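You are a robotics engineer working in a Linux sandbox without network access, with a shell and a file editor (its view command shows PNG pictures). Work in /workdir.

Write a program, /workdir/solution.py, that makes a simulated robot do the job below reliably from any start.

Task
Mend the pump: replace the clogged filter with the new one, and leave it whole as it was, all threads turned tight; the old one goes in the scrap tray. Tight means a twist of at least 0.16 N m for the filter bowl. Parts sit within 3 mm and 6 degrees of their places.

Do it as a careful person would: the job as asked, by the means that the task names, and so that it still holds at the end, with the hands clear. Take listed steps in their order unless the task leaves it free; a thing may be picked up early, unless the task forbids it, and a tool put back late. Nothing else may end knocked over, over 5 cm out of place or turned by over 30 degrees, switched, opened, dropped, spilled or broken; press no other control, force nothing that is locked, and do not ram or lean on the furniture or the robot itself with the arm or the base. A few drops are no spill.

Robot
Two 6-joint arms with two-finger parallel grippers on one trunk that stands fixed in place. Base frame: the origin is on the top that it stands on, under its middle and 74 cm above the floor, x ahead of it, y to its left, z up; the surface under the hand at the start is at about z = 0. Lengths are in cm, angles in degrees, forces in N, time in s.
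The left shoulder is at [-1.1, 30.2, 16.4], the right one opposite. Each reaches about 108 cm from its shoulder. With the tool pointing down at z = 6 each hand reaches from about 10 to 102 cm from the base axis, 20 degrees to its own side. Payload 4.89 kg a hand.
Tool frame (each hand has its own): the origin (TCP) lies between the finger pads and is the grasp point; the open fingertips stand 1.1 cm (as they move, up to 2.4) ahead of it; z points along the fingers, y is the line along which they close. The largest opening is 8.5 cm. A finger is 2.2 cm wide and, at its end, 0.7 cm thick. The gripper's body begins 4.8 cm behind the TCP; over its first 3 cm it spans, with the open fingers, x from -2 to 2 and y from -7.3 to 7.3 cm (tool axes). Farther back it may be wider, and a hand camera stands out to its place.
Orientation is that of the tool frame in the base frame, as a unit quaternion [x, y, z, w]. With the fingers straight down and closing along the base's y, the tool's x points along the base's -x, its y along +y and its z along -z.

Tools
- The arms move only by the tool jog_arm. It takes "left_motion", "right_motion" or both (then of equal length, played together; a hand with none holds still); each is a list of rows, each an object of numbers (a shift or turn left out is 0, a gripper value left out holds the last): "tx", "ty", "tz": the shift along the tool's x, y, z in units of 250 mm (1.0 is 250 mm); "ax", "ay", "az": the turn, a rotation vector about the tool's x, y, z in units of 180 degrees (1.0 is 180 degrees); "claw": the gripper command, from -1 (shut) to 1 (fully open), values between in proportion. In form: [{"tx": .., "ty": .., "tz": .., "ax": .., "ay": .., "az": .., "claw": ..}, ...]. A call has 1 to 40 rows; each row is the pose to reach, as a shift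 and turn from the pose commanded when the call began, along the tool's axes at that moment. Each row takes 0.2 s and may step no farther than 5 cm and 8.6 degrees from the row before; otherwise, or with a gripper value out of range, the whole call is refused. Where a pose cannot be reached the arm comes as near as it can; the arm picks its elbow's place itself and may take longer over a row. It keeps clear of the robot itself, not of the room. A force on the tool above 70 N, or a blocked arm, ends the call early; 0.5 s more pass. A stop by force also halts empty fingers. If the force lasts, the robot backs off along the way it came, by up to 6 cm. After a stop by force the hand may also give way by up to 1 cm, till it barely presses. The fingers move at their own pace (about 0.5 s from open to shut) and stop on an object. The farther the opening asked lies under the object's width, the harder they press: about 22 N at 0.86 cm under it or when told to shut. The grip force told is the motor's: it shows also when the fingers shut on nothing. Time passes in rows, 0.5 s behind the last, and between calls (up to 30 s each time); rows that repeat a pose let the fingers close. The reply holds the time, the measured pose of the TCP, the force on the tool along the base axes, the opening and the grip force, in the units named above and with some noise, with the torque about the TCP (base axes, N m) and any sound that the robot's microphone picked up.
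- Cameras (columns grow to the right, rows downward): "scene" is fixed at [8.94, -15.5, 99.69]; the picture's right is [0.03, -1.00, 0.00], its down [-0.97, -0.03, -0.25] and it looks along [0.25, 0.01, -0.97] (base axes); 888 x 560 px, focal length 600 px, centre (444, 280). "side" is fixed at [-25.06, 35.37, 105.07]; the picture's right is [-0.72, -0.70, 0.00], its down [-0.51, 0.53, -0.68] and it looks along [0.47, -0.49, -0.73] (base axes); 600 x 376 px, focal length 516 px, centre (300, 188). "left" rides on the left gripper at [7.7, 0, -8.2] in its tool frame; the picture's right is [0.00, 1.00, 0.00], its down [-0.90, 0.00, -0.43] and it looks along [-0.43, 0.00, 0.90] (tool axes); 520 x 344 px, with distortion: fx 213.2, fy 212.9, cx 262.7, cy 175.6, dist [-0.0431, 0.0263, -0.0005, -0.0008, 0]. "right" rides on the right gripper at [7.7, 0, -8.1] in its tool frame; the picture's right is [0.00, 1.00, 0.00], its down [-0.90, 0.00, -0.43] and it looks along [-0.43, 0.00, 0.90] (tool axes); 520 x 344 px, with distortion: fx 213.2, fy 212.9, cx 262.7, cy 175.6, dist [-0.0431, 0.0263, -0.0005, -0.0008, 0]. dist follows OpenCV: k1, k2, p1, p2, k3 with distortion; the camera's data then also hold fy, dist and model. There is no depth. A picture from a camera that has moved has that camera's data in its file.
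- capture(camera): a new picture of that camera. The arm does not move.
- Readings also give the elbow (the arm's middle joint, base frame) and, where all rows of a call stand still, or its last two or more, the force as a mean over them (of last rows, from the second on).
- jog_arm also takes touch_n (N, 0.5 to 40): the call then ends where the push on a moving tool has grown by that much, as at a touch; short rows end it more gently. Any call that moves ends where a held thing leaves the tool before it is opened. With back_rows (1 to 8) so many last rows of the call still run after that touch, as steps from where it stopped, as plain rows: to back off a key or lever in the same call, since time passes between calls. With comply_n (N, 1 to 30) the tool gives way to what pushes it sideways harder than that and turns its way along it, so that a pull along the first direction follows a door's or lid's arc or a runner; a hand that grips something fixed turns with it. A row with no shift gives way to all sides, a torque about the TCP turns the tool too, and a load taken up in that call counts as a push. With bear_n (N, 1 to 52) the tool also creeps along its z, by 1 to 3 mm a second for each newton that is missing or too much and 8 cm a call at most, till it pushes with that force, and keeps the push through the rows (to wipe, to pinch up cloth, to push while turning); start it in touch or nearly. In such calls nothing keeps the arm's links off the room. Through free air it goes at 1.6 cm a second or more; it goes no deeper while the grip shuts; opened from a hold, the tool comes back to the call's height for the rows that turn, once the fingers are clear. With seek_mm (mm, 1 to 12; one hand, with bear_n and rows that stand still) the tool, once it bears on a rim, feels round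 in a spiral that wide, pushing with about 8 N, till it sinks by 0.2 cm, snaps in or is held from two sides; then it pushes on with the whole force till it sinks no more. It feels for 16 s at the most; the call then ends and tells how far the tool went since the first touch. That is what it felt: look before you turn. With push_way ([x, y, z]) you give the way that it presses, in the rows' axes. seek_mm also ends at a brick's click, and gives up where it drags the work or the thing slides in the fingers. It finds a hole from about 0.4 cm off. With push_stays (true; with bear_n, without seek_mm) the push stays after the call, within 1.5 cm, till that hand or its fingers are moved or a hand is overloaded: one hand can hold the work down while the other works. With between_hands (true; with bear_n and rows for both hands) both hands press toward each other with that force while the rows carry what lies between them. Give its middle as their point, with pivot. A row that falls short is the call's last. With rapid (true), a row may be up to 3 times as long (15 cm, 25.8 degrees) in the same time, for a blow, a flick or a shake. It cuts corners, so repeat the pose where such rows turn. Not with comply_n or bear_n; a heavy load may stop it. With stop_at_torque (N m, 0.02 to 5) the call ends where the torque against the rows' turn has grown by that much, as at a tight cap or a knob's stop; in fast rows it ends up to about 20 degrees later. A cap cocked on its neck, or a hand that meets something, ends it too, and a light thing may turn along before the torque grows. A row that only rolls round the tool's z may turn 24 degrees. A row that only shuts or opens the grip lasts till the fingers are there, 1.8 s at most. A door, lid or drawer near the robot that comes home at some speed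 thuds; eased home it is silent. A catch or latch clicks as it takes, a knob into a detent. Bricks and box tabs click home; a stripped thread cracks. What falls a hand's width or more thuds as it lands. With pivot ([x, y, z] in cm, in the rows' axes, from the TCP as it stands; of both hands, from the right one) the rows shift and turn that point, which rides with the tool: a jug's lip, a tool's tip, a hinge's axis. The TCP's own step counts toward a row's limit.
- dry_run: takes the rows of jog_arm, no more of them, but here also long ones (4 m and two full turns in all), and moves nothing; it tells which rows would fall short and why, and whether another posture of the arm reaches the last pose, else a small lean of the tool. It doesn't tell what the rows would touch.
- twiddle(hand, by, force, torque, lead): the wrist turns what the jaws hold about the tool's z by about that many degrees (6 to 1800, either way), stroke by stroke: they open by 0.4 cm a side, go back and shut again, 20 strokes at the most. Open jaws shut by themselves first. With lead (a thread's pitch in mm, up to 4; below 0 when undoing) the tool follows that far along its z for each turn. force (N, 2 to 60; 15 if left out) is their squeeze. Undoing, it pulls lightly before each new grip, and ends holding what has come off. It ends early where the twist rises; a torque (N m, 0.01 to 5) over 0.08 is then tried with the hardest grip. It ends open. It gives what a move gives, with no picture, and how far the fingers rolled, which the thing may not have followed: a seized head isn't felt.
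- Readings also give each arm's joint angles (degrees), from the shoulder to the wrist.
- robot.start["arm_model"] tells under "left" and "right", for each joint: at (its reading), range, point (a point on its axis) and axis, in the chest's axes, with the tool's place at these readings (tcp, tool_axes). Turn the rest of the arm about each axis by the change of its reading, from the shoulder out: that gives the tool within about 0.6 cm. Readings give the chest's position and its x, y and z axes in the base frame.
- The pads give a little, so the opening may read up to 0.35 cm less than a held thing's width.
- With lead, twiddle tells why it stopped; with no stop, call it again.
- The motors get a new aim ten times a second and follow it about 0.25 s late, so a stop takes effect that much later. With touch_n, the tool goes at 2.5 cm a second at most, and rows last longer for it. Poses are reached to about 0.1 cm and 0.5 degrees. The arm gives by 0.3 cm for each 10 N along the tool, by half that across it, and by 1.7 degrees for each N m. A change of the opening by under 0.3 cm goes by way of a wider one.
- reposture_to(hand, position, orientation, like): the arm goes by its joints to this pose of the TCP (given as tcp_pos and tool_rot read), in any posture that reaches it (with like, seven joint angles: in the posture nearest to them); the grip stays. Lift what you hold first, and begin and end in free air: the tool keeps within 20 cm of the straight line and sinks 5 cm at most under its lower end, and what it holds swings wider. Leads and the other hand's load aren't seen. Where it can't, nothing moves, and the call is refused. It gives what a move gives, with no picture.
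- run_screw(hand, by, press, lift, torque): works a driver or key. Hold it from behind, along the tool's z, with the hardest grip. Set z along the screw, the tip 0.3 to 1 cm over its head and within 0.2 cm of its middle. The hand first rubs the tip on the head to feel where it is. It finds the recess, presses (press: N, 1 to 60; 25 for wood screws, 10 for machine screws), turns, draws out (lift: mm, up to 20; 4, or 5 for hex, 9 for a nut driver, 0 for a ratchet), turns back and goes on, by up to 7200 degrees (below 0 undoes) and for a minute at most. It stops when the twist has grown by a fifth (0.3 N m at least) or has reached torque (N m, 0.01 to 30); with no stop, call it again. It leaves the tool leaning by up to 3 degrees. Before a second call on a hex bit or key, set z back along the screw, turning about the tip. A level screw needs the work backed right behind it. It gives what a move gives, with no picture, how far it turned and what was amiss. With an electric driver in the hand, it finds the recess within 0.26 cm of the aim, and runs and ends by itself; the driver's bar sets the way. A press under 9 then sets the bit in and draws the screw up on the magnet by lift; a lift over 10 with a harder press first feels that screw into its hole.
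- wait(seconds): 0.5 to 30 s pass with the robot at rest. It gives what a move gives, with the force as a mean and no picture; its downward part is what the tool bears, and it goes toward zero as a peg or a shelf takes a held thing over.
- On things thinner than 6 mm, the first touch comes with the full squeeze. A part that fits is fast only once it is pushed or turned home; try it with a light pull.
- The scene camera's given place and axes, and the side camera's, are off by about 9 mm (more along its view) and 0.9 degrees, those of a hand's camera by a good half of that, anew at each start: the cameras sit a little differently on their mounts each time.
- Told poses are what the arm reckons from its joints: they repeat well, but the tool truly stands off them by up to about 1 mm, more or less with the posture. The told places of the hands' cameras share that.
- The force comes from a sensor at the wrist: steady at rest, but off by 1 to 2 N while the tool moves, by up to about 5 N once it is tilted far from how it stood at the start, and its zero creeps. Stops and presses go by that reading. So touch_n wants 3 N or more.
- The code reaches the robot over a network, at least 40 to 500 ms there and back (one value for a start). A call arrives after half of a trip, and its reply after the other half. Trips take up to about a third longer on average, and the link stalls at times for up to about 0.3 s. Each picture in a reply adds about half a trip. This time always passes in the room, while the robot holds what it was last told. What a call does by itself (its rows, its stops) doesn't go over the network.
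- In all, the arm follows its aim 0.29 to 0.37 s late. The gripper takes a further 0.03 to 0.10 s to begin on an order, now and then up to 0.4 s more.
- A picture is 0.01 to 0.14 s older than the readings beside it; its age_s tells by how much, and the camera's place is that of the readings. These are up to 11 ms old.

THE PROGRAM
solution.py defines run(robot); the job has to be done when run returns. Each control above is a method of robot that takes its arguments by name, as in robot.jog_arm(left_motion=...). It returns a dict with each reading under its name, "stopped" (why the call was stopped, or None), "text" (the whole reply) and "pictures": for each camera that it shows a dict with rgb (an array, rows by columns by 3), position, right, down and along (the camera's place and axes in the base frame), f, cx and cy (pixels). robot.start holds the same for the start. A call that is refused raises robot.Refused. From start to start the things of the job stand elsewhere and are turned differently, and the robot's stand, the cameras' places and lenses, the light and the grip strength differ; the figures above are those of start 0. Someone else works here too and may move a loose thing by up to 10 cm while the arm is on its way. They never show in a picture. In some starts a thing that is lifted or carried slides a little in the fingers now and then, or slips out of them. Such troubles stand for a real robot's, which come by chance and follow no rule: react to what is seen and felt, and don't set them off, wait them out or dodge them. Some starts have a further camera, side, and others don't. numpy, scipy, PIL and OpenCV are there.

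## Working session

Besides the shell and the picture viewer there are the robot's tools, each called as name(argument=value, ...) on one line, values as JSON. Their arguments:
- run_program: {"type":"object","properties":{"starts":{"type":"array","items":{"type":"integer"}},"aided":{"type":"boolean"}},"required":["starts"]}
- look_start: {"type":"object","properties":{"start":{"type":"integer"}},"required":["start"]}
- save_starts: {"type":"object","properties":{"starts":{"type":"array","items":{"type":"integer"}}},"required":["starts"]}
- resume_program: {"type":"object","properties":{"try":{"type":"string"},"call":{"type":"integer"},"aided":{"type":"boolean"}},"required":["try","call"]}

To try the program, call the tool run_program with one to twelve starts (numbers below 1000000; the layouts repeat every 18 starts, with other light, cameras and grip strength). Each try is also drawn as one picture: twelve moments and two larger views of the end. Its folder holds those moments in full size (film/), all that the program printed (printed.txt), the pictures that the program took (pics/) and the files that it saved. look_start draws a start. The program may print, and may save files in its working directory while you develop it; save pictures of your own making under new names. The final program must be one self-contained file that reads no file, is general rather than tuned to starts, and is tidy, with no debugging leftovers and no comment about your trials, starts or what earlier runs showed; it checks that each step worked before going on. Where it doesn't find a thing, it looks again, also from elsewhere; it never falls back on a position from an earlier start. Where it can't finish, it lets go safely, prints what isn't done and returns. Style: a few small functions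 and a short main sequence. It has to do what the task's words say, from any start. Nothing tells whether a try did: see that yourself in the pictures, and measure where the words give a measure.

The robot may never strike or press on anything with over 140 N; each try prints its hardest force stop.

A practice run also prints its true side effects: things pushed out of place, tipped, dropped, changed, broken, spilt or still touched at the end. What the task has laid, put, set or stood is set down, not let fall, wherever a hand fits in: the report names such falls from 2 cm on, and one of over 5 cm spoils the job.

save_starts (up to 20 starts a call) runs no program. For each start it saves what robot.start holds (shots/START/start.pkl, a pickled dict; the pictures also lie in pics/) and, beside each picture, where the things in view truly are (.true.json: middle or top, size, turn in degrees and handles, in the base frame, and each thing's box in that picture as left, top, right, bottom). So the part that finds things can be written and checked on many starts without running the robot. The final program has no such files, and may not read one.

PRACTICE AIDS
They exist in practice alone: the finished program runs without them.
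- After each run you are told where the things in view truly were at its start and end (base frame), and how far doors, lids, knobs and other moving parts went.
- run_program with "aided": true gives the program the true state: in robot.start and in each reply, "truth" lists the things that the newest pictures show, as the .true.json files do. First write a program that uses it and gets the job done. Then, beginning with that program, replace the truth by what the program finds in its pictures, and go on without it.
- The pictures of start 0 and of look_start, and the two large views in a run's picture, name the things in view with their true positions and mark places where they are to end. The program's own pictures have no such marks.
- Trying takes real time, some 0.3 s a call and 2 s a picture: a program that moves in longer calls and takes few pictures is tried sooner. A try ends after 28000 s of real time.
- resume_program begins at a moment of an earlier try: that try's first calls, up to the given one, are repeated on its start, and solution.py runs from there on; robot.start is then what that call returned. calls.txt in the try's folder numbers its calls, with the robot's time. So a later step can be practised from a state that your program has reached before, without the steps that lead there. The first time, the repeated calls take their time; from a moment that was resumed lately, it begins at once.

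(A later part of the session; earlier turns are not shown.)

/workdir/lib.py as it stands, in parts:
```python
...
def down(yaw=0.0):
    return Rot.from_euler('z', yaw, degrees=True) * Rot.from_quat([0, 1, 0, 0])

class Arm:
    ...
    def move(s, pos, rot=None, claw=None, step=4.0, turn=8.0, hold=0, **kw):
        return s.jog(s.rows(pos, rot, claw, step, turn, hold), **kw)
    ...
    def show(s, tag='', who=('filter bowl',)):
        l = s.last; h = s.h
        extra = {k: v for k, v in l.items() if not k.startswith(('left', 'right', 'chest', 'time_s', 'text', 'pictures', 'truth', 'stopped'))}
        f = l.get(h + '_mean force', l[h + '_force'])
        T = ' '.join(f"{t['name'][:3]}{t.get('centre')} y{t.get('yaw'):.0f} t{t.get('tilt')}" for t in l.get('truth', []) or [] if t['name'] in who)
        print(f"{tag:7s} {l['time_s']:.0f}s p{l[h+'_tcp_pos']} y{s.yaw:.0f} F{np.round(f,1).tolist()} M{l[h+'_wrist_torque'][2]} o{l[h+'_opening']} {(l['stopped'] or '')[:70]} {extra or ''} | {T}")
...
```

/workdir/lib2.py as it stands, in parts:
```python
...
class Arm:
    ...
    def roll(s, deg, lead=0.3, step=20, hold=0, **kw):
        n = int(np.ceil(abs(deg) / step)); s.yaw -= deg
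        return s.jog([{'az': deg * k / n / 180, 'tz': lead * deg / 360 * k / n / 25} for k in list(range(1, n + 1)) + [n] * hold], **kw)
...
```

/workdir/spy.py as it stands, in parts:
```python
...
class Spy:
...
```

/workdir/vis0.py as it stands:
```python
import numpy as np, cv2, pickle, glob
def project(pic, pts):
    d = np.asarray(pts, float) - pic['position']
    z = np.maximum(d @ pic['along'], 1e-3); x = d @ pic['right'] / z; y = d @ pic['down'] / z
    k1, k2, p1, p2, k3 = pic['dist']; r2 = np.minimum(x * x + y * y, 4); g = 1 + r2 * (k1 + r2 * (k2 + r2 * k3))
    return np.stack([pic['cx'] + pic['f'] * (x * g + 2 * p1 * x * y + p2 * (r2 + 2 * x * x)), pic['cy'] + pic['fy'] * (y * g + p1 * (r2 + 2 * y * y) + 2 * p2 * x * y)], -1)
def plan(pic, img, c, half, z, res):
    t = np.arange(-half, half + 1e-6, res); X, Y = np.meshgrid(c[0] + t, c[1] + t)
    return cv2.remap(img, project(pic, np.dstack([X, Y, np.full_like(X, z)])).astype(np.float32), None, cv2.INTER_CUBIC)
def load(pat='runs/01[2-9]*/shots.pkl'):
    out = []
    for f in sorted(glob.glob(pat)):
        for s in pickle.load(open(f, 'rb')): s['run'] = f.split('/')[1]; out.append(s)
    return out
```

View /workdir/runs/013_start18/film.png

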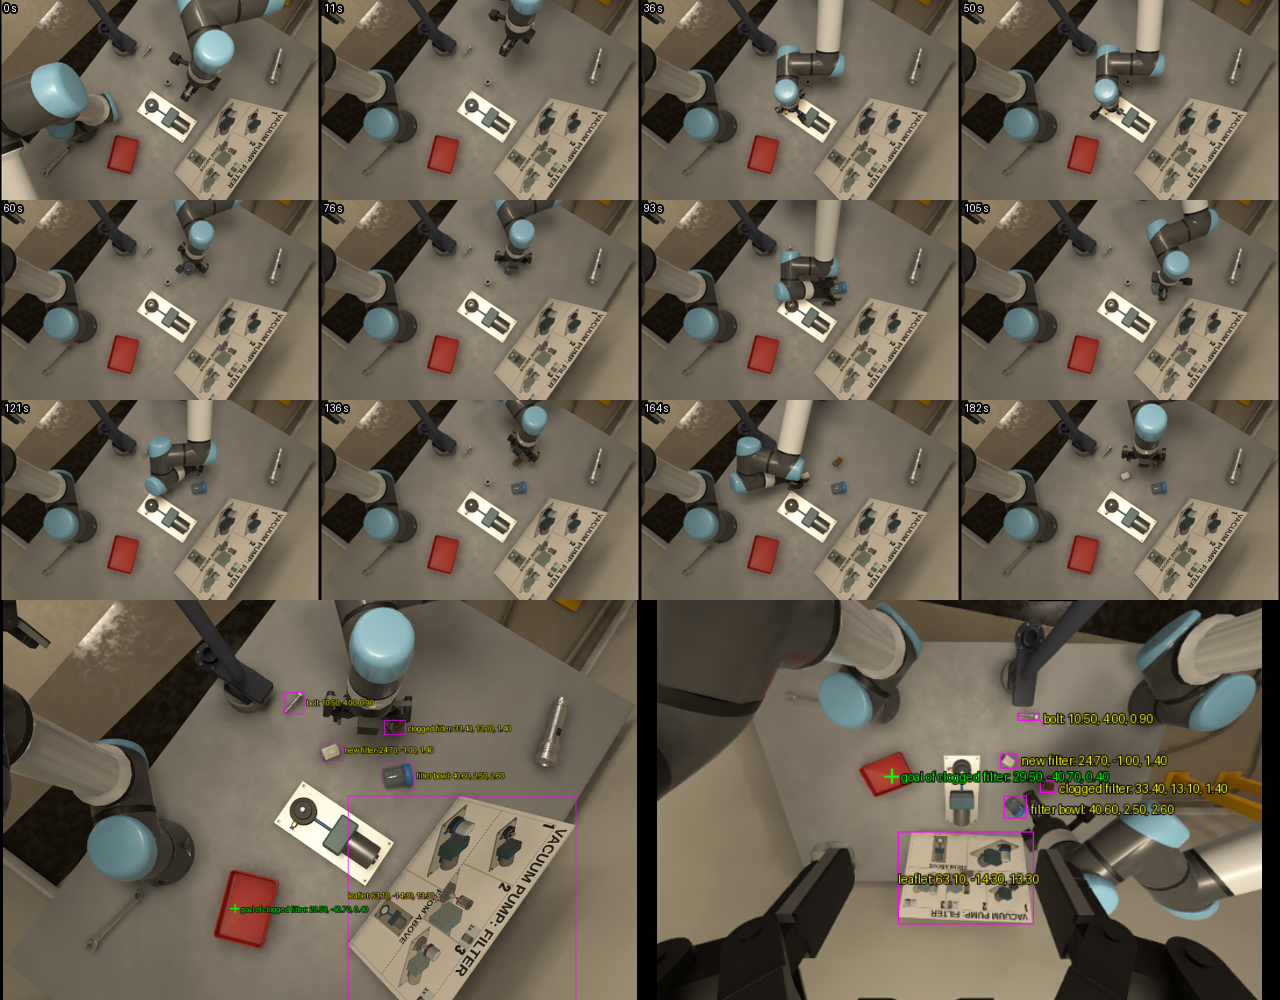

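Create /workdir/pump.py:
```python
"""Mends the pump: bowl off, clogged filter into the scrap tray, new filter in, bowl screwed tight.

The left hand does the work and finds everything with its own camera; the right arm is moved out of its way.
Lengths are in cm, angles in degrees, forces in N and torques in N m, all in the base frame.
"""
from collections import namedtuple

import cv2
import numpy as np
from scipy.spatial.transform import Rotation

UP = np.array([0.0, 0.0, 1.0])
TRAVEL_Z = 14.2      # at this height of the TCP, whatever it holds clears the pump
LOOK_GAP = 9.0       # close looks are taken from this far above a part's mark
GOOD_MATCH = 0.55
TRAY_FLOOR = 0.4
THREAD_PITCH = 0.3
STROKE = 280         # one turn of the wrist
TIGHT = 0.3          # about twice the twist that is asked for
TRIES = 5
VIEWPOINTS = [((26, -12, 30), 0), ((38, -26, 26), -20), ((38, 6, 26), 20), ((28, -34, 26), -60),
              ((26, 8, 26), 50), ((22, -12, 26), -180)]

# A part is a stack of cylinders: (from, to, radius, shade as in shades(), opacity), measured from its foot.
# mark: the height of its clearest feature; seat: the height of its foot on the pump;
# back: how far behind its middle the TCP holds it; grey: how much brightness counts beside colour.
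Part = namedtuple('Part', 'name length width mark seat back grey pieces')
Seen = namedtuple('Seen', 'score middle axis')


def filter_part(name, pleats):
    cap, bore = (-0.1, 0, 0), (-1.1, -0.05, -0.05)
    return Part(name, 4.4, 2.8, 4.4, 3.9, 1.5, 1.0, (
        (0, 0, 0.62, bore, 1), (0, 0.3, 1.4, cap, 1), (0.3, 4.1, 1.38, pleats, 1),
        (4.1, 4.4, 1.4, cap, 1), (4.4, 4.4, 0.62, bore, 1)))


NEW = filter_part('new filter', (0.3, -0.04, -0.05))
OLD = filter_part('clogged filter', (-0.5, -0.39, -0.29))
BOWL = Part('filter bowl', 6.3, 5.0, 1.4, 3.0, 1.0, 0.25, (
    (0, 0, 2.2, (-0.3, 0, 0.1), 0.5), (0, 1.4, 2.62, (-0.3, 0.32, 0.29), 1),
    (1.4, 1.4, 2.2, (-0.4, 0, -0.1), 0.9), (1.4, 6.3, 2.45, (-0.1, 0.02, 0.28), 0.65)))


class Trouble(Exception):
    """Something did not go as planned; the step can be tried again."""


def heading(degrees):
    return np.array([np.cos(np.radians(degrees)), np.sin(np.radians(degrees)), 0.0])


def apart(a, b):
    """The distance between two places as seen from above."""
    return np.linalg.norm(np.subtract(a[:2], b[:2]))


# ---------------------------------------------------------------- pictures

def project(pic, points):
    """The pixels at which points of the base frame show."""
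    rays = points - pic['position']
    depth = np.maximum(rays @ pic['along'], 1e-3)
    x, y = rays @ pic['right'] / depth, rays @ pic['down'] / depth
    k1, k2, p1, p2, k3 = pic['dist']
    r2 = np.minimum(x * x + y * y, 4)
    gain = 1 + r2 * (k1 + r2 * (k2 + r2 * k3))
    return np.stack([pic['cx'] + pic['f'] * (x * gain + 2 * p1 * x * y + p2 * (r2 + 2 * x * x)),
                     pic['cy'] + pic['fy'] * (y * gain + 2 * p2 * x * y + p1 * (r2 + 2 * y * y))], -1)


def shades(rgb):
    """Brightness, blueness and greenness of each pixel, relative to the table."""
    c = np.log(cv2.GaussianBlur(rgb / np.median(rgb[:230], axis=(0, 1)), (0, 0), 0.6) + 0.15)
    return np.float32(np.dstack([c.mean(2), c[..., 2] - c[..., 1], 0.3 * np.tanh((c[..., 1] - c[..., 0]) / 0.1)]))


def level_grid(centre, n, res):
    steps = np.arange(-n, n + 1) * res
    return np.dstack(np.meshgrid(steps, steps, [0.0])) + centre


def plan_view(pic, grid):
    """The picture's shades at the points of a level grid."""
    return cv2.remap(pic['shades'], np.float32(project(pic, grid)), None, cv2.INTER_LINEAR,
                     borderMode=cv2.BORDER_REPLICATE)


def in_view(pic, points):
    """Which points show in the picture ahead of the fingers."""
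    pixels = project(pic, points)
    return ((pixels > 0) & (pixels < [pic['rgb'].shape[1], 230])).all(-1)


def sketch(part, foot, axis, eye, centre, res, ground):
    """Draws the plan view that the part would give round centre, and the window in which to compare it."""
    ring = np.array([heading(a)[:2] for a in range(0, 360, 12)]) @ np.linalg.svd(axis[None])[2][1:]
    pieces = sorted(part.pieces, key=lambda p: -abs((p[0] + p[1]) / 2 - (eye - foot) @ axis))
    rays = np.array([np.vstack([foot + axis * h + ring * p[2] for h in p[:2]]) for p in pieces]) - eye
    outlines = (eye + rays * (centre[2] - eye[2]) / rays[..., 2:] - centre)[..., :2] / res
    n = int(np.abs(outlines).max() + 0.8 / res) + 1
    canvas = np.full((2 * n + 1, 2 * n + 1, 3), ground, np.float32)
    cover = np.zeros(canvas.shape[:2], np.float32)
    for outline, (*_, shade, opacity) in zip(outlines, pieces):
        fine = np.zeros((4 * len(cover),) * 2, np.uint8)
        cv2.fillConvexPoly(fine, cv2.convexHull(np.int32(((outline + n) * 4 + 1.5) * 16)), 255, shift=4)
        inside = cv2.resize(fine, cover.shape, interpolation=cv2.INTER_AREA) / np.float32(255)
        canvas += (np.float32(shade) - canvas) * (inside * opacity)[..., None]
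        cover = np.maximum(cover, inside)
    window = np.float32(cv2.GaussianBlur(cover, (0, 0), 0.3 / res) > 0.05)
    return cv2.GaussianBlur(canvas, (0, 0), 0.8), window


def detail(image, part, res):
    """Takes grain and soft shadows out of a plan view and weighs its channels."""
    image = cv2.GaussianBlur(np.float32(image), (0, 0), 0.1 / res)
    image[..., 0] -= cv2.GaussianBlur(image[..., 0], (0, 0), 0.6 / res)
    return image * np.float32([part.grey, 1.5, 1])


def summit(left, middle, right):
    """Where the parabola through three samples peaks, from the middle one."""
    return np.clip((left - right) / min(2 * (left - 2 * middle + right), -1e-9), -0.5, 0.5)


def match(pic, part, middle, axis, reach):
    """Slides the part's sketch over the picture, up to reach each way, to where it fits best (1 is perfect)."""
    foot = middle - axis * part.length / 2
    centre = np.r_[middle[:2], (foot + axis * part.mark)[2]]
    res = max((middle - pic['position']) @ pic['along'], 15) / pic['f']
    ground = np.median(plan_view(pic, level_grid(middle, 6, 0.8)), axis=(0, 1)) * [0, 1, 1]
    model, window = sketch(part, foot, axis, pic['position'], centre, res, ground)
    slack = int(reach / res) + 2
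    view = detail(plan_view(pic, level_grid(centre, len(window) // 2 + slack, res)) - ground, part, res)
    model = detail(model - ground, part, res) * window[..., None]
    scores = 2 * cv2.matchTemplate(view, model, cv2.TM_CCORR) / (
        cv2.matchTemplate((view ** 2).sum(2), window, cv2.TM_CCORR) + (model ** 2).sum())
    c, r = np.add(cv2.minMaxLoc(scores[1:-1, 1:-1])[3], 1)
    shift = np.array([c + summit(*scores[r, c - 1:c + 2]), r + summit(*scores[r - 1:r + 2, c])]) - slack
    return Seen(float(scores[r, c]), middle + np.r_[shift * res, 0], axis)


def seated_poses(part):
    return [(part.seat + part.length / 2, UP)]


def loose_poses(part, step):
    """The ways a part can rest on the table, as (height of its middle, axis)."""
    standing = [UP, -UP] if part is BOWL else [UP]
    lying = [heading(a) for a in range(0, 360 if part is BOWL else 180, step)]
    return [(part.length / 2, axis) for axis in standing] + [(part.width / 2, axis) for axis in lying]


def best_fit(pic, part, place, reach, poses):
    seen = max((match(pic, part, np.r_[place[:2], z], axis, reach) for z, axis in poses), key=lambda s: s.score)
    for _ in range(2):
        seen = match(pic, part, seen.middle, seen.axis, 0.5)
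    return seen


def candidates(pic, part, poses):
    """The places in the work area where the part may be, likeliest first."""
    tiles = np.mgrid[12:49:9, -52:30:9, 0:1].reshape(3, -1).T
    fits = sorted((best_fit(pic, part, tile, 4.6, poses) for tile in tiles[in_view(pic, tiles)]),
                  key=lambda s: -s.score)
    return [s for i, s in enumerate(fits)
            if s.score > GOOD_MATCH and all(apart(s.middle, other.middle) > 6 for other in fits[:i])]


def patch_corners(pic, centre, reach, is_colour):
    """The corners of the largest patch of a colour at the height of centre, or None."""
    res = 0.25
    grid = level_grid(centre, int(reach / res), res)
    mask = np.uint8(is_colour(*plan_view(pic, grid).transpose(2, 0, 1)) & in_view(pic, grid))
    patches = cv2.findContours(cv2.morphologyEx(mask, cv2.MORPH_OPEN, np.ones((5, 5))),
                               cv2.RETR_EXTERNAL, cv2.CHAIN_APPROX_SIMPLE)[0]
    patches = [p for p in patches if cv2.contourArea(p) * res ** 2 > 12]
    if patches:
        return grid[0, 0, :2] + cv2.boxPoints(cv2.minAreaRect(max(patches, key=cv2.contourArea))) * res


def tray_corners(pic):
    return patch_corners(pic, np.array([30, -15, 2.4]), 48, lambda light, blue, green: (green < -0.28) & (blue > -0.3))


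def housing_corners(pic, axis):
    return patch_corners(pic, np.r_[axis, 7.0], 14, lambda light, blue, green: (green > 0.27) & (blue < 0.18))


def clutter_points(pic):
    """The points of the table that are not seen to be bare."""
    grid = level_grid(np.array([28, -12, 0]), 120, 0.3)
    view = cv2.GaussianBlur(plan_view(pic, grid), (0, 0), 1)
    rough = np.abs(view - cv2.GaussianBlur(view, (0, 0), 3)).max(2) > 0.08
    return grid[rough | ~in_view(pic, grid)][::4, :2]


# ---------------------------------------------------------------- hands

def attitude(yaw, pitch):
    """Fingers down, turned by yaw about the vertical and leant by pitch about the line they close along."""
    return Rotation.from_euler('ZY', [yaw, 180 + pitch], degrees=True)


class Hand:
    """One arm, moved along straight lines between poses (x, y, z, yaw, pitch)."""

    def __init__(self, robot, side):
        self.robot, self.side, self.reply = robot, side, robot.start
        self.mid_yaw = 0.0    # the middle of the wrist's range
        self.camera_error = np.zeros(3)    # in the tool's axes

    def read(self, name):
        return np.array(self.reply[f'{self.side}_{name}'], float)

    @property
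    def rot(self):
        return Rotation.from_quat(self.read('tool_rot'))

    @property
    def pose(self):
        yaw, pitch, _ = (self.rot * attitude(0, 0).inv()).as_euler('ZYX', degrees=True)
        return np.r_[self.read('tcp_pos'), self.nearest_yaw(yaw), pitch]

    def nearest_yaw(self, yaw):
        return self.mid_yaw + (yaw - self.mid_yaw + 180) % 360 - 180

    def motion(self, poses):
        back = self.rot.inv()
        moves = [np.r_[back.apply(p[:3] - self.read('tcp_pos')) / 25, (back * attitude(*p[3:])).as_rotvec() / np.pi]
                 for p in poses]
        return {f'{self.side}_motion': [dict(zip(('tx', 'ty', 'tz', 'ax', 'ay', 'az'), m.tolist())) for m in moves]}

    def reaches(self, *goals):
        """Whether the arm can go through these poses in turn."""
        corners = [self.pose, *np.array(goals, float)]
        way = [p for a, b in zip(corners, corners[1:]) for p in np.linspace(a, b, 5)[1:]]
        return 'every row is in reach' in self.robot.dry_run(**self.motion(way))['text']

    def go(self, *goal, step=3.0, **feel):
        """Moves to a pose; what goal leaves out at its end stays. With feel, tells whether that ended the move."""
        start = self.pose
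        goal = np.r_[goal, start[len(goal):]]
        rows = max(np.linalg.norm((goal - start)[:3]) / step, np.linalg.norm((goal - start)[3:]) / 7.5)
        way = [*np.linspace(start, goal, int(rows) + 2)[1:], goal]
        for i in range(0, len(way), 40):
            self.reply = self.robot.jog_arm(**self.motion(way[i:i + 40]), **feel)
            if self.reply['stopped'] and feel:
                return True
            if self.reply['stopped']:
                raise Trouble(self.reply['stopped'])
        if not feel and (np.abs(self.pose - goal) > [1, 1, 1, 4, 4]).any():
            raise Trouble(f'the {self.side} arm fell short of {goal.round(1)}')
        return False

    def travel(self, x, y, z, yaw, pitch):
        """Goes to a pose over the top of everything on the table."""
        here = self.pose
        if apart(here, (x, y)) > 1.5 or np.abs(here[3:] - [yaw, pitch]).max() > 10:
            if here[2] < TRAVEL_Z - 1:
                self.go(*here[:2], TRAVEL_Z)
            if z < TRAVEL_Z - 1:
                self.go(x, y, TRAVEL_Z, yaw, pitch)
        self.go(x, y, z, yaw, pitch)

    def touches(self, z, force=5, step=0.2):
        """Moves gently up or down to a height; tells whether it met something on the way."""
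        return self.go(*self.pose[:2], z, step=step, touch_n=force)

    def grip(self, opening):
        claw = float(np.clip(opening / 4.25 - 1, -1, 1))
        self.reply = self.robot.jog_arm(**{f'{self.side}_motion': [{'claw': claw}]})

    def holds(self, part):
        return abs(self.read('opening') - part.width) < 0.6 and self.read('finger_force') > 5

    def picture(self):
        pic = dict(self.robot.capture(camera=self.side)['pictures'][self.side])
        pic.update(shades=shades(pic['rgb']), position=pic['position'] - self.rot.apply(self.camera_error))
        return pic


# ---------------------------------------------------------------- finding things

class Job:
    """The hands, and what is known about the things on the table."""

    def __init__(self, robot):
        self.hand, self.other_hand = Hand(robot, 'left'), Hand(robot, 'right')
        self.axis = None       # where the filter and the bowl sit on the pump
        self.housing = self.tray = None    # their corners
        self.clutter = None
        self.places = {}       # part: where it was last
        self.tops = {}         # part: the TCP's height when the shut fingers rest on it in the pump
        self.held = None


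def overviews(job):
    """Pictures of the table from one viewpoint after another."""
    for place, yaw in VIEWPOINTS:
        if job.hand.reaches((*job.hand.pose[:2], TRAVEL_Z, *job.hand.pose[3:]), (*place, yaw, 0)):
            job.hand.travel(*place, yaw, 0)
            yield job.hand.picture()


def on_pump(seen):
    return seen.middle[2] > 5


def in_tray(job, place):
    return cv2.pointPolygonTest(np.float32(job.tray), tuple(map(float, place[:2])), True) > 1


def room(job, points, part):
    """How far each point is from the pump, the tray's walls and the parts other than this one."""
    motor = job.housing + (job.housing.mean(0) - job.axis) * 0.8
    walls = [np.linspace(box, np.roll(box, 1, 0), 12).reshape(-1, 2) for box in (job.tray, job.housing, motor)]
    discs = [(*p, 0) for p in np.vstack(walls)] + [(*job.axis, 4)]
    discs += [(*seen.middle[:2], other.length / 2) for other, seen in job.places.items() if other is not part]
    discs = np.array(discs)
    return (np.linalg.norm(points[:, None, :2] - discs[:, :2], axis=2) - discs[:, 2]).min(1)


def stance(job, part, place, axis=UP):
    """The yaw and pitch at which the arm reaches a part at this place with most room for the fingers."""
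    hand = job.hand
    here = hand.pose
    turns = np.arange(0, 360, 15) + here[3] if axis[2] else np.degrees(np.arctan2(axis[1], axis[0])) + np.r_[0, 180]
    yaws = [yaw for yaw in hand.nearest_yaw(turns) if abs(yaw - hand.mid_yaw) < STROKE / 2]

    def merit(yaw):
        fingers = place + np.outer([-5, -3, 3, 5], heading(yaw + 90))
        return min(room(job, fingers, part).min(), 3) - abs(yaw - here[3]) / 200

    for pitch in (0, -12, -24):
        for yaw in sorted(yaws, key=merit, reverse=True):
            if hand.reaches((*here[:2], TRAVEL_Z, *here[3:]), (*place[:2], TRAVEL_Z, yaw, pitch), (*place, yaw, pitch)):
                return yaw, pitch
    raise Trouble(f'the place {place.round(1)} is out of reach')


def free_spot(job, part):
    """A bare place on the table near the pump."""
    spots = level_grid(np.r_[job.axis, 0], 16, 2).reshape(-1, 3)
    bare = np.array([np.linalg.norm(job.clutter - spot[:2], axis=1).min() for spot in spots])
    merit = np.minimum(bare, 8) + np.minimum(room(job, spots, part), 14) - np.linalg.norm(spots[:, :2] - job.axis, axis=1) / 4
    return spots[np.argmax(np.where(bare > 5, merit, merit - 100))]


def look(job, part, place):
    """One picture from where the hand is: the part near this place, on the pump or off it, or None."""
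    pic = job.hand.picture()
    if apart(place, job.axis) < 4:
        seen = best_fit(pic, part, job.axis, 0.7, seated_poses(part))
        if seen.score > GOOD_MATCH:
            return seen._replace(middle=np.r_[job.axis, seen.middle[2]])
    seen = best_fit(pic, part, place, 6, loose_poses(part, 15))
    rival = match(pic, OLD if part is NEW else NEW, seen.middle, seen.axis, 0.5)
    if seen.score > max(GOOD_MATCH, rival.score):
        return seen


def look_height(part, seen):
    return max((seen.middle + seen.axis * (part.mark - part.length / 2))[2], 1.4) + LOOK_GAP


def close_look(job, part, seen):
    """Centres the hand over the part, going after it if it has moved; None if it is not there."""
    for _ in range(6):
        job.hand.travel(*seen.middle[:2], look_height(part, seen), *stance(job, part, seen.middle, seen.axis))
        before, seen = seen, look(job, part, seen.middle)
        if seen is None or (np.linalg.norm(seen.middle - before.middle) < 0.35 and abs(seen.axis @ before.axis) > 0.9):
            return seen


def guesses(job, part):
    """Where to look for a part: where it was last, then whatever looks like it from afar, and on the pump."""
    if part in job.places:
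        yield job.places[part]
    for pic in overviews(job):
        seated = best_fit(pic, part, job.axis, 1, seated_poses(part))
        found = candidates(pic, part, loose_poses(part, 30)) + [seated] * (seated.score > GOOD_MATCH)
        yield from sorted(found, key=lambda s: -s.score)[:2]


def find(job, part):
    """Ends with the open hand over the part."""
    job.hand.grip(8.5)
    for guess in guesses(job, part):
        try:
            seen = close_look(job, part, guess)
        except Trouble:
            continue
        if seen:
            job.places[part] = seen
            return seen
    raise Trouble(f'the {part.name} was not found')


def find_tray(job):
    """Looks for the tray from here, and from further viewpoints if it does not show."""
    corners = tray_corners(job.hand.picture())
    if corners is None:
        corners = next((c for c in map(tray_corners, overviews(job)) if c is not None), None)
    if corners is None:
        raise Trouble('the scrap tray was not found')
    job.tray = corners


# ---------------------------------------------------------------- handling things

def hold_height(part, seen):
    """How far above the lowest point of a part that rests like this the TCP holds it."""
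    return (part.length if seen.axis[2] else part.width) / 2 + part.back


def take_hold(job, part):
    job.hand.grip(0)
    if not job.hand.holds(part):
        job.hand.grip(part.width + 2.4)
        raise Trouble(f'the fingers missed the {part.name}')


def reach_for(job, part, seen):
    """Lowers the open fingers round the part, with a last look on the way."""
    hand = job.hand
    hand.grip(part.width + 2.4)
    grip_z = seen.middle[2] + part.back
    hand.go(*seen.middle[:2], min(hand.pose[2], grip_z + 4.5))
    again = look(job, part, seen.middle)
    if again is None or apart(again.middle, seen.middle) > 0.6:
        raise Trouble(f'the {part.name} has moved')
    if hand.touches(grip_z, step=0.5) and hand.pose[2] > grip_z + 0.8:
        raise Trouble(f'the fingers met something beside the {part.name}')


def pick_up(job, part, seen):
    reach_for(job, part, seen)
    take_hold(job, part)
    if job.hand.touches(job.hand.pose[2] + 2, force=10, step=0.5):
        raise Trouble(f'the {part.name} did not come up')
    job.held = part


def carry(job, place, z, yaw, pitch):
    job.hand.travel(*place[:2], z, yaw, pitch)
    if not job.hand.holds(job.held):
        raise Trouble(f'the {job.held.name} slipped out')


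def release(job):
    """Opens the fingers and notes where the part that they held should now be."""
    part, job.held = job.held, None
    job.places[part] = Seen(0, np.r_[job.hand.pose[:2], part.length / 2], UP)
    job.hand.grip(part.width + 2)


def set_down(job, place, z, yaw, pitch):
    """Lowers the held part until it rests, which should be with the TCP at about z, and lets go."""
    carry(job, place, z + 3.5, yaw, pitch)
    if not job.hand.touches(z - 1, force=4) or job.hand.pose[2] > z + 2.2:
        job.clutter = np.vstack([job.clutter, place[:2]])
        raise Trouble(f'the {job.held.name} found no rest at {place.round(1)}')
    release(job)


def park(job):
    """Sets the held part down on a bare place of the table."""
    part = job.held
    spot, z = free_spot(job, part), hold_height(part, job.places[part])
    set_down(job, spot, z, stance(job, part, spot + UP * z)[0], job.hand.pose[4])


def stand_up(job, part, seen):
    """Rights a fallen part at a bare place, with one quarter turn, or two if it is upside down."""
    hand = job.hand
    pick_up(job, part, seen)
    top_to_camera = part is not BOWL or seen.axis @ hand.rot.apply([1, 0, 0]) > -0.5
    first, last = (-30, 60) if top_to_camera else (60, -30)
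    spot = free_spot(job, part)
    yaws = sorted(hand.mid_yaw + np.arange(-135, 136, 15),
                  key=lambda yaw: -room(job, spot + np.outer([-10, 10, 15, 20], heading(yaw)), part).sum())
    above = (*spot[:2], TRAVEL_Z)
    yaw = next((y for y in yaws if hand.reaches((*above, y, 0), (*spot[:2], 3, y, 60), (*spot[:2], 3, y, -30))), None)
    if yaw is None:
        raise Trouble(f'there is no room to right the {part.name}')
    set_down(job, spot, hold_height(part, seen), yaw, 0)
    for height in [part.width / 2] * bool(seen.axis[2]) + [part.length / 2]:
        middle = hand.pose[:3] + hand.rot.apply(UP) * part.back
        hand.go(*middle - attitude(yaw, first).apply(UP) * part.back, yaw, first)
        take_hold(job, part)
        job.held = part
        hand.go(*spot[:2], 7)
        hand.go(*spot[:2], 7, yaw, last)
        set_down(job, spot, height + part.back * np.cos(np.radians(last)), yaw, last)
    hand.go(*spot[:2], TRAVEL_Z)


def find_upright(job, part):
    for _ in range(3):
        seen = find(job, part)
        if seen.axis[2] > 0:
            return seen
        stand_up(job, part, seen)
    raise Trouble(f'the {part.name} does not stay upright')


def put_on_pump(job, part, seen):
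    """Picks the part up and lowers it onto its seat, feeling for the way in."""
    hand = job.hand
    pick_up(job, part, seen)
    z = part.seat + hold_height(part, seen)
    carry(job, job.axis, z + 4, hand.mid_yaw, hand.pose[4])
    hand.touches(z - 0.5)
    if hand.pose[2] > z + (0.85 if part is BOWL else 0.25):
        hand.go(bear_n=10, seek_mm=5)
    if hand.pose[2] > z + 1.6:
        raise Trouble(f'the {part.name} did not go onto the pump')
    release(job)
    job.places[part] = Seen(0, np.r_[job.axis, part.seat + part.length / 2], UP)


def feel_top(job, part):
    """Presses lightly on the part in the pump with the shut fingers, and tells the TCP's height there."""
    hand = job.hand
    top = part.seat + part.length
    hand.travel(*job.axis, top + 5, hand.pose[3], 0)
    hand.grip(0)
    if not hand.touches(top + 1.5, force=6):
        raise Trouble(f'the {part.name} is not on the pump')
    z = hand.pose[2]
    hand.go(*job.axis, top + 5)
    hand.grip(8.5)
    return z


def turn_bowl(job, turn, **feel):
    """One stroke of the wrist on the bowl, following the thread; a positive turn tightens."""
    hand = job.hand
    hand.grip(BOWL.width + 1.8)
    hand.go(*job.axis, hand.pose[2], hand.mid_yaw + turn / 2, 0)
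    take_hold(job, BOWL)
    return hand.go(*job.axis, hand.pose[2] - THREAD_PITCH * turn / 360, hand.mid_yaw - turn / 2, 0, **feel)


def unscrew(job, seen):
    """Turns the bowl until it follows a light pull."""
    hand = job.hand
    reach_for(job, BOWL, seen)
    for _ in range(6):
        turn_bowl(job, -STROKE)
        z = hand.pose[2]
        if not hand.touches(z + 1.5, step=0.1):
            job.held = BOWL
            return
        hand.go(*job.axis, z)
    raise Trouble('the filter bowl does not come off')


def screw_tight(job, seen):
    """Turns the bowl down until it stops, then on in small steps until the wrist feels enough twist."""
    hand = job.hand
    reach_for(job, BOWL, seen)
    slack = hand.read('wrist_torque')[2]
    if not any(turn_bowl(job, STROKE, bear_n=4, stop_at_torque=0.12) for _ in range(5)):
        raise Trouble('the filter bowl does not tighten')
    for _ in range(12):
        hand.go(*hand.pose[:3], hand.pose[3] - 3)
        if hand.read('wrist_torque')[2] - slack > TIGHT:
            hand.grip(BOWL.width + 2.4)
            return
    raise Trouble('the filter bowl does not take the twist')


def recover(job):
    """Leaves the hand empty and above the work, with what it held set down safely."""
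    hand = job.hand
    if job.held and hand.holds(job.held):
        park(job)
    elif job.held:
        release(job)
    elif hand.read('finger_force') > 5:
        hand.grip(hand.read('opening') + 2)
    hand.go(*hand.pose[:2], max(hand.pose[2], TRAVEL_Z))


# ---------------------------------------------------------------- the steps

def make_room(job):
    """Folds the right arm up over its base, so that the left hand reaches the whole work area."""
    left, right = job.hand, job.other_hand
    left.go(left.pose[0] - 3, left.pose[1], 34)
    left.go(30, 8, 30)
    for place in [(*right.pose[:2], 48), (34, -30, 66), (10, -17, 72)]:
        right.go(*place)


def centre_on_pump(job, place):
    """Looks at the bowl from two opposite sides: the mean is the pump's axis, the rest the camera's error."""
    hand = job.hand
    z = BOWL.seat + BOWL.mark + LOOK_GAP
    hand.travel(*place[:2], z, 0, 0)
    hand.mid_yaw = hand.pose[3] - hand.read('joint angles')[-1]
    hand.camera_error = np.zeros(3)
    views = []
    for turn in (90, -90):
        hand.go(*place[:2], z, hand.mid_yaw + turn, 0)
        views.append(best_fit(hand.picture(), BOWL, place, 2.5, seated_poses(BOWL)))
    if min(view.score for view in views) < GOOD_MATCH - 0.1 or apart(views[0].middle, views[1].middle) > 3:
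        return False
    job.axis = (views[0].middle + views[1].middle)[:2] / 2
    hand.camera_error = hand.rot.inv().apply(views[1].middle - views[0].middle) / 2
    job.places[BOWL] = views[0]._replace(middle=np.r_[job.axis, views[0].middle[2]])
    return True


def survey(job):
    """Finds the pump, the tray, the new filter and the bare places of the table."""
    for pic in overviews(job):
        for bowl in candidates(pic, BOWL, seated_poses(BOWL))[:1]:
            job.housing = housing_corners(pic, bowl.middle[:2])
            if job.housing is None:
                continue
            job.clutter = clutter_points(pic)
            job.places.update((NEW, seen) for seen in candidates(pic, NEW, loose_poses(NEW, 30)[:1])[:1])
            find_tray(job)
            if centre_on_pump(job, bowl.middle):
                job.tops[BOWL] = feel_top(job, BOWL)
                return
    raise Trouble('the pump was not found')


def remove_bowl(job):
    seen = find_upright(job, BOWL)
    if on_pump(seen):
        unscrew(job, seen)
    else:
        pick_up(job, BOWL, seen)
    park(job)
    job.places.setdefault(OLD, Seen(0, np.r_[job.axis, OLD.seat + OLD.length / 2], UP))


def scrap_old_filter(job):
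    hand = job.hand
    seen = find(job, OLD)
    if in_tray(job, seen.middle):
        return
    if NEW not in job.tops:
        job.tops[NEW] = feel_top(job, OLD)
    pick_up(job, OLD, seen)
    z = TRAY_FLOOR + hold_height(OLD, seen)
    for _ in range(3):
        middle = np.r_[job.tray.mean(0), z]
        carry(job, middle, TRAVEL_Z, *stance(job, OLD, middle))
        find_tray(job)
        if apart(job.tray.mean(0), middle) < 2:
            break
    set_down(job, middle, z, *hand.pose[3:])
    if not in_tray(job, find(job, OLD).middle):
        raise Trouble('the clogged filter is not in the tray')


def fit_new_filter(job):
    seen = find_upright(job, NEW)
    if not on_pump(seen):
        put_on_pump(job, NEW, seen)
        seen = find(job, NEW)
    if not on_pump(seen):
        raise Trouble('the new filter is not on the pump')
    if abs(feel_top(job, NEW) - job.tops[NEW]) > 0.2:
        pick_up(job, NEW, seen)
        raise Trouble('the new filter does not sit as deep as the old one did')


def fit_bowl(job):
    seen = find_upright(job, BOWL)
    if not on_pump(seen):
        put_on_pump(job, BOWL, seen)
        seen = find(job, BOWL)
    if not on_pump(seen):
        raise Trouble('the filter bowl is not on the pump')
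    screw_tight(job, seen)
    if abs(feel_top(job, BOWL) - job.tops[BOWL]) > 0.2:
        unscrew(job, seen)
        raise Trouble('the filter bowl does not sit as deep as it did')


def stand_back(job):
    job.hand.travel(*VIEWPOINTS[0][0], job.hand.mid_yaw, 0)


def attempt(job, step):
    """Tries a step until it has worked. Between tries, and before giving up, the hand lets go safely."""
    for _ in range(TRIES):
        try:
            step(job)
            return True
        except (Trouble, job.hand.robot.Refused) as trouble:
            print(f'{step.__name__}: {trouble}')
        for _ in range(3):
            try:
                recover(job)
                break
            except (Trouble, job.hand.robot.Refused) as trouble:
                print(f'letting go: {trouble}')
    return False


def run(robot):
    job = Job(robot)
    steps = [make_room, survey, remove_bowl, scrap_old_filter, fit_new_filter, fit_bowl, stand_back]
    for i, step in enumerate(steps):
        if not attempt(job, step):
            print('Not done:', ', '.join(left.__name__.replace('_', ' ') for left in steps[i:]))
            return
    print('The pump is mended.')
```

```text
New file created successfully at /workdir/pump.py
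```

```bash
cd /workdir && cp solution.py collect_v1.py && cat > harness.py <<'E'
"""Development only: logs pump.py against the truth."""
import sys, pickle, traceback, time, numpy as np
import pump
from spy import Spy
np.set_printoptions(precision=2, suppress=True, linewidth=200)
def wrap(name, fmt):
    f = getattr(pump, name)
    def g(*a, **k):
        r = f(*a, **k)
        s = fmt(r, *a, **k)
        if s: print(f'[{SPY.n} {SPY.t:.0f}s] {name}', s)
        return r
    g.__name__ = name
    setattr(pump, name, g)
def tr(part):
    t = SPY.T.get(part.name); return f"{t['centre']} tilt {t['tilt']}" if t else '-'
def setup(robot, verbose=True, keep=False):
    global SPY
    sys.stdout = open('log.txt', 'w', buffering=1)
    SPY = Spy(robot)
    def looked(r, job, part, place):
        if r is None: return f'{part.name} NONE near {place[:2]} truth {tr(part)}'
        t = SPY.T.get(part.name); e = (r.middle - t['centre']) if t else np.zeros(3)
        if verbose or np.abs(e[:2]).max() > 0.45 or r.score < 0.6: return f"{part.name} {r.score:.2f} ax {r.axis} err {e} z {job.hand.pose[2]:.1f} yaw {job.hand.pose[3]:.0f}"
    wrap('look', looked)
    wrap('feel_top', lambda r, job, part: f'{part.name} {r:.2f} F {job.hand.read("force")}')
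    wrap('centre_on_pump', lambda r, job, place: f'{r} axis {job.axis} cam {job.hand.camera_error} mid {job.hand.mid_yaw:.0f}')
    if verbose:
        wrap('free_spot', lambda r, job, part: f'{r}')
        wrap('find_tray', lambda r, job: f"err {job.tray.mean(0) - SPY.T['scrap tray']['centre'][:2]} size {np.linalg.norm(np.diff(job.tray[:3], axis=0), axis=1)}")
        wrap('release', lambda r, job: f'{job.hand.pose}')
        wrap('turn_bowl', lambda r, job, turn, **k: f'{r} {job.hand.pose} F {job.hand.read("force")} T {job.hand.read("wrist_torque")}')
    go = pump.Hand.go
    def logged(self, *goal, **k):
        r = go(self, *goal, **k)
        if 'seek_mm' in k: print('   seek', self.pose, self.reply['stopped'], '|', [l for l in self.reply['text'].split('\n') if ':' not in l[:24]][:3])
        if verbose and len(goal) == 4 and not k: print('   snug', self.pose, self.read('wrist_torque'), self.read('force'))
        return r
    pump.Hand.go = logged
    if keep:
        shots = []; pic = pump.Hand.picture
        def kept(self):
            p = pic(self); shots.append(dict(tag=traceback.extract_stack()[-2].name, pic={k: v for k, v in p.items() if k != 'shades'}, truth=dict(SPY.T), pose=self.pose, n=SPY.n))
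            pickle.dump(shots, open('looks.pkl', 'wb')); return p
        pump.Hand.picture = kept
    return SPY
def finish(spy):
    spy.capture(camera='left')
    print(f'END {spy.t:.0f}s calls {spy.n}', {n[:7]: (spy.T[n]['centre'], spy.T[n]['tilt'], spy.T[n]['yaw']) for n in ('new filter', 'filter bowl', 'clogged filter', 'scrap tray') if n in spy.T})
E
cat > solution.py <<'E'
import sys
sys.path.insert(0, '/workdir')
import pump, harness
def run(robot):
    spy = harness.setup(robot, verbose=True, keep=True)
    pump.run(spy)
    harness.finish(spy)
E
cat > /tmp/t.py <<'E'
import sys; sys.path.insert(0,'/workdir')
from vis0 import load
from pump import *
import pump
np.set_printoptions(precision=1, suppress=True)
for s in load():
    if s['tag']!='over': continue
    pic=s['pic']; pic['shades']=shades(pic['rgb'])
    job=type('J',(),{})(); b=candidates(pic,BOWL,seated_poses(BOWL)); job.axis=b[0].middle[:2]
    job.tray=tray_corners(pic); job.housing=housing_corners(pic,job.axis); job.clutter=clutter_points(pic)
    n=candidates(pic,NEW,loose_poses(NEW,30)[:1]); job.places={NEW:n[0]} if n else {}
    sz=lambda c:np.linalg.norm(np.diff(c[:3],axis=0),axis=1)
    print(s['run'][-2:],[round(x.score,2) for x in b],job.axis,'tray',job.tray.mean(0)-s['truth']['scrap tray']['centre'][:2],sz(job.tray),'housing',job.housing.mean(0),sz(job.housing),'new',[(round(x.score,2),x.middle[:2]) for x in n],s['truth']['new filter']['centre'][:2],'spot',free_spot(job,BOWL),len(job.clutter))
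E
python /tmp/t.py
```

```text
20 [0.83] [ 27.7 -16.1] tray [ 0.1 -0.6] [11.5 16. ] housing [ 37.8 -16.1] [4.2 7.5] new [(0.81, array([24.8,  5.3]))] [24.7, 5.3] spot [ 35.7 -34.1   0. ] 7042
25 [0.81] [ 27.8 -16.1] tray [ 0.  -0.2] [16.9 12.2] housing [ 37.6 -16.4] [4.  7.5] new [(0.78, array([25.8,  3. ]))] [25.3, 3.4] spot [ 17.8 -30.1   0. ] 7141
27 [0.84] [ 28.  -15.6] tray [ 0.6 -0.2] [13.2 16.1] housing [ 38.1 -15.6] [4.2 7.5] new [(0.75, array([19.7,  8.6]))] [19.6, 7.9] spot [36.   2.4  0. ] 7064
18 [0.81, 0.63] [ 27.  -16.1] tray [-0.8  0.3] [17.  11.3] housing [ 36.5 -16.2] [4.  7.2] new [(0.68, array([27. , -3.8])), (0.55, array([ 23.7, -45.4]))] [27.6, -3.3] spot [31.  11.9  0. ] 7313
19 [0.82] [ 27.4 -15.7] tray [-0.2 -0. ] [13.  16.4] housing [ 37.3 -15.8] [4.2 7.8] new [(0.66, array([ 30.3, -24.2]))] [30.4, -24.3] spot [27.4  2.3  0. ] 7218
23 [0.82, 0.59] [ 28.  -15.8] tray [0.5 0.4] [12.1 16.1] housing [ 37.7 -15.9] [4.  7.2] new [(0.66, array([ 24. , -23.7]))] [23.6, -23.8] spot [28.   2.2  0. ] 7146
24 [0.77] [ 28.1 -15.9] tray [0.3 0.2] [12.5 16.5] housing [ 37.7 -16.1] [4.2 7.2] new [(0.81, array([ 19.1, -10.7]))] [18.5, -10.6] spot [30.1  2.1  0. ] 7089
26 [0.79] [ 27.3 -16.3] tray [ 0.1 -0.5] [17.2 11.7] housing [ 37.4 -16.3] [4.2 7.5] new [(0.76, array([19.2, -5.3]))] [19.6, -5.0] spot [35.3  1.7  0. ] 7057
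28 [0.78] [ 27.7 -15.7] tray [-0.1  0.1] [13.2 15.8] housing [ 37.6 -16. ] [4.2 7.5] new [(0.78, array([ 14.5, -14.1]))] [14.4, -14.1] spot [27.7  2.3  0. ] 7132
34 [0.81, 0.6] [ 27.3 -16. ] tray [-0.5 -0.4] [17.1 11.6] housing [ 37.1 -16.3] [4.2 7.5] new [(0.73, array([15.3,  5.8]))] [15.4, 5.8] spot [31.3  2.   0. ] 7276
35 [0.82, 0.57] [ 27.7 -16.1] tray [ 0.2 -0.5] [11.6 16.9] housing [ 37.6 -16.3] [4.2 7.5] new [] [43.3, -28.5] spot [27.7  1.9  0. ] 7172
```

```bash
cd /workdir && python - <<'E'
s=open('pump.py').read()
old=s[s.index("def free_spot"):s.index("def look(job")]
new='''def free_spot(job, part):
    """A bare place on the table, by choice beside the pump on the left arm's side."""
    wish = np.r_[job.axis + (3, 12), 0]
    spots = level_grid(wish, 16, 2).reshape(-1, 3)
    bare = np.array([np.linalg.norm(job.clutter - spot[:2], axis=1).min() for spot in spots])
    merit = np.minimum(bare, 8) + np.minimum(room(job, spots, part), 14) - np.linalg.norm(spots - wish, axis=1) / 4
    return spots[np.argmax(np.where(bare > 5, merit, merit - 100))]


'''
open('pump.py','w').write(s.replace(old,new))
E
python /tmp/t.py | sed 's/.*\] \[\([0-9.]*, [-0-9.]*\)\] spot/\1 spot/'
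```

```text
24.7, 5.3 spot [40.7  1.9  0. ] 7042
25.3, 3.4 spot [40.8 -0.1  0. ] 7141
19.6, 7.9 spot [35.   2.4  0. ] 7064
27.6, -3.3 spot [32.  11.9  0. ] 7313
30.4, -24.3 spot [30.4  2.3  0. ] 7218
23.6, -23.8 spot [31.   2.2  0. ] 7146
18.5, -10.6 spot [31.1  2.1  0. ] 7089
19.6, -5.0 spot [34.3  1.7  0. ] 7057
14.4, -14.1 spot [30.7  2.3  0. ] 7132
15.4, 5.8 spot [32.3  2.   0. ] 7276
43.3, -28.5 spot [30.7  1.9  0. ] 7172
```

run_program(starts=[0], aided=true)

```text
start 0: the program ran to its end; ended at 304 s after 150 calls; force stops 0; side effects: none; picture: runs/014_start0/film.png
truly, at the start (base frame, cm): new filter middle [27.6, -3.3, 2.2], turned -149.0 degrees; filter bowl middle [27.5, -16.0, 6.2], turned -90.0 degrees; clogged filter middle [27.5, -16.0, 6.1], turned -90.0 degrees; pump scrap top [29.5, -40.7, 0.4], turned -69.0 degrees; leaflet middle [63.1, -14.3, 13.3], turned -94.0 degrees; safety goggles middle [64.5, -66.0, 3.7], turned -100.0 degrees; scrap tray middle [29.5, -40.7, 1.6], turned -69.0 degrees
truly, at the end (base frame, cm): new filter middle [27.5, -15.9, 6.1], turned 102.0 degrees; filter bowl middle [27.5, -16.0, 6.2], turned 18.0 degrees; clogged filter middle [29.5, -41.4, 2.6], turned -105.0 degrees; pump scrap top [29.5, -40.7, 0.4], turned -69.0 degrees; bolt middle [10.5, 4.0, 0.9], turned -98.0 degrees; scrap tray middle [29.5, -40.7, 1.6], turned -69.0 degrees; leaflet middle [63.1, -14.3, 13.3], turned -94.0 degrees
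```

```bash
cd /workdir && cat runs/014_start0/log.txt; tail -5 runs/014_start0/printed.txt
```

```text
[9 14s] find_tray err [ 0.02 -0.67] size [17.8  11.83]
[14 26s] centre_on_pump True axis [ 27.49 -16.01] cam [-0.01 -0.04  0.  ] mid -57
[19 35s] feel_top filter bowl 11.77 F [ 0.4 -0.2 -1.8]
[23 37s] look filter bowl 0.69 ax [0. 0. 1.] err [-0.01 -0.01 -0.05] z 13.4 yaw -147
[26 40s] look filter bowl 0.68 ax [0. 0. 1.] err [-0.01 -0.01 -0.05] z 11.7 yaw -147
[31 56s] turn_bowl False [ 27.44 -16.06   7.39  83.27   0.16] F [-0.8 -3.6 -1.3] T [ 0.09 -0.08 -0.04]
[37 79s] turn_bowl False [ 27.45 -16.11   7.71  82.46   0.17] F [-2.9 -9.5 -0.8] T [-0.1   0.01 -0.03]
[43 102s] turn_bowl False [ 27.48 -16.     7.92  83.03   0.26] F [-2.7 -6.7 -1.7] T [-0.11  0.09  0.01]
[44 106s] free_spot [42.49  1.99  0.  ]
[50 116s] release [42.47  1.96  4.25 68.08 -0.25]
[55 122s] look clogged filter 0.73 ax [0. 0. 1.] err [-0.01 -0.01  0.  ] z 17.4 yaw 68
[60 131s] feel_top clogged filter 10.72 F [-0.3  0.  -0.9]
[63 133s] look clogged filter 0.79 ax [0. 0. 1.] err [-0.01 -0.01  0.  ] z 12.1 yaw 68
[70 144s] find_tray err [0.2  0.35] size [16.59 12.28]
[73 151s] release [ 29.51 -41.36   4.1   52.98   0.2 ]
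[77 154s] look clogged filter 0.83 ax [0. 0. 1.] err [ 0.25  0.2  -0.4 ] z 13.4 yaw 53
[81 158s] look new filter 0.79 ax [0. 0. 1.] err [0.14 0.06 0.  ] z 13.4 yaw 53
[84 161s] look new filter 0.79 ax [0. 0. 1.] err [0.2  0.19 0.  ] z 8.2 yaw 53
[92 180s] release [ 27.53 -16.05   7.57 -57.23  -0.26]
[96 183s] look new filter 0.58 ax [0. 0. 1.] err [-0.01 -0.11  0.  ] z 17.3 yaw -57
[101 192s] feel_top new filter 10.74 F [-0.3  0.3 -0.9]
[106 197s] look filter bowl 0.88 ax [0. 0. 1.] err [ 0.12 -0.13 -0.05] z 10.4 yaw -57
[109 200s] look filter bowl 0.86 ax [0. 0. 1.] err [ 0.16 -0.18 -0.05] z 8.6 yaw -57
   [116 217s] filter bowl: [27.4, -15.7, 10.1]->[27.5, -15.9, 6.9] tilt 0->3 in hand [0.3, 0.1, 1.1]->[0.1, 0.1, 1.1] open 4.89->4.89
   [117 222s] STOP stopped in row 2 (left hand): it sank and bears again, or is held from two sides; the commanded pose is now the measured one
   [117 222s] filter bowl: [27.5, -15.9, 6.9]->[27.5, -16.0, 6.8] tilt 3->0 in hand [0.1, 0.1, 1.1]->[0.1, 0.1, 1.1] open 4.89->4.83
   seek [ 27.51 -16.16   7.93 -58.82  -0.17] stopped in row 2 (left hand): it sank and bears again, or is held from two sides; the commanded pose is now the measured one | ["left joints allow a turn about the tool's z of: [170.0, -170.0]", 'the left tool went since the first touch: [0.0, -0.08, -0.09]', 'stopped in row 2 (left hand): it sank and bears again, or is held from two sides; the commanded pose is now the measured one']
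[118 223s] release [ 27.52 -16.16   7.92 -58.67  -0.17]
[122 225s] look filter bowl 0.79 ax [0. 0. 1.] err [-0.01 -0.01 -0.65] z 13.4 yaw -59
[125 227s] look filter bowl 0.78 ax [0. 0. 1.] err [-0.01 -0.01 -0.65] z 11.7 yaw -59
[130 249s] turn_bowl False [  27.46  -16.06    7.14 -196.91    0.23] F [-1.  -1.2  3.7] T [-0.23 -0.05  0.05]
[134 271s] turn_bowl False [  27.34  -16.01    6.92 -197.25   -0.45] F [-5.8  0.8  2.2] T [0.06 0.07 0.04]
[138 288s] turn_bowl True [ 27.49 -16.11   6.81 -66.74  -0.1 ] F [-1.  -0.6 -0.1] T [ 0.08 -0.09 -0.19]
   snug [ 27.49 -16.11   6.81 -68.9   -0.16] [ 0.03 -0.02  0.22] [-0.5 -0.3 -0.2]
   snug [ 27.49 -16.11   6.81 -72.02  -0.16] [ 0.11 -0.03  0.25] [-0.6 -0.7 -0.4]
   snug [ 27.49 -16.11   6.81 -74.79  -0.09] [ 0.05 -0.08  0.29] [-1.  -0.5 -0.4]
   snug [ 27.48 -16.11   6.81 -77.98  -0.09] [-0.03  0.02  0.3 ] [-0.4  0.1 -0.8]
[148 302s] feel_top filter bowl 11.78 F [-0.5  0.2 -0.8]
The pump is mended.
END 304s calls 150 {'new fil': ([27.5, -15.9, 6.1], 0, 102.0), 'filter ': ([27.5, -16.0, 6.2], 0, 18.0), 'clogged': ([29.5, -41.4, 2.6], 0, -105.0), 'scrap t': ([29.5, -40.7, 1.6], 0, -69.0)}
```

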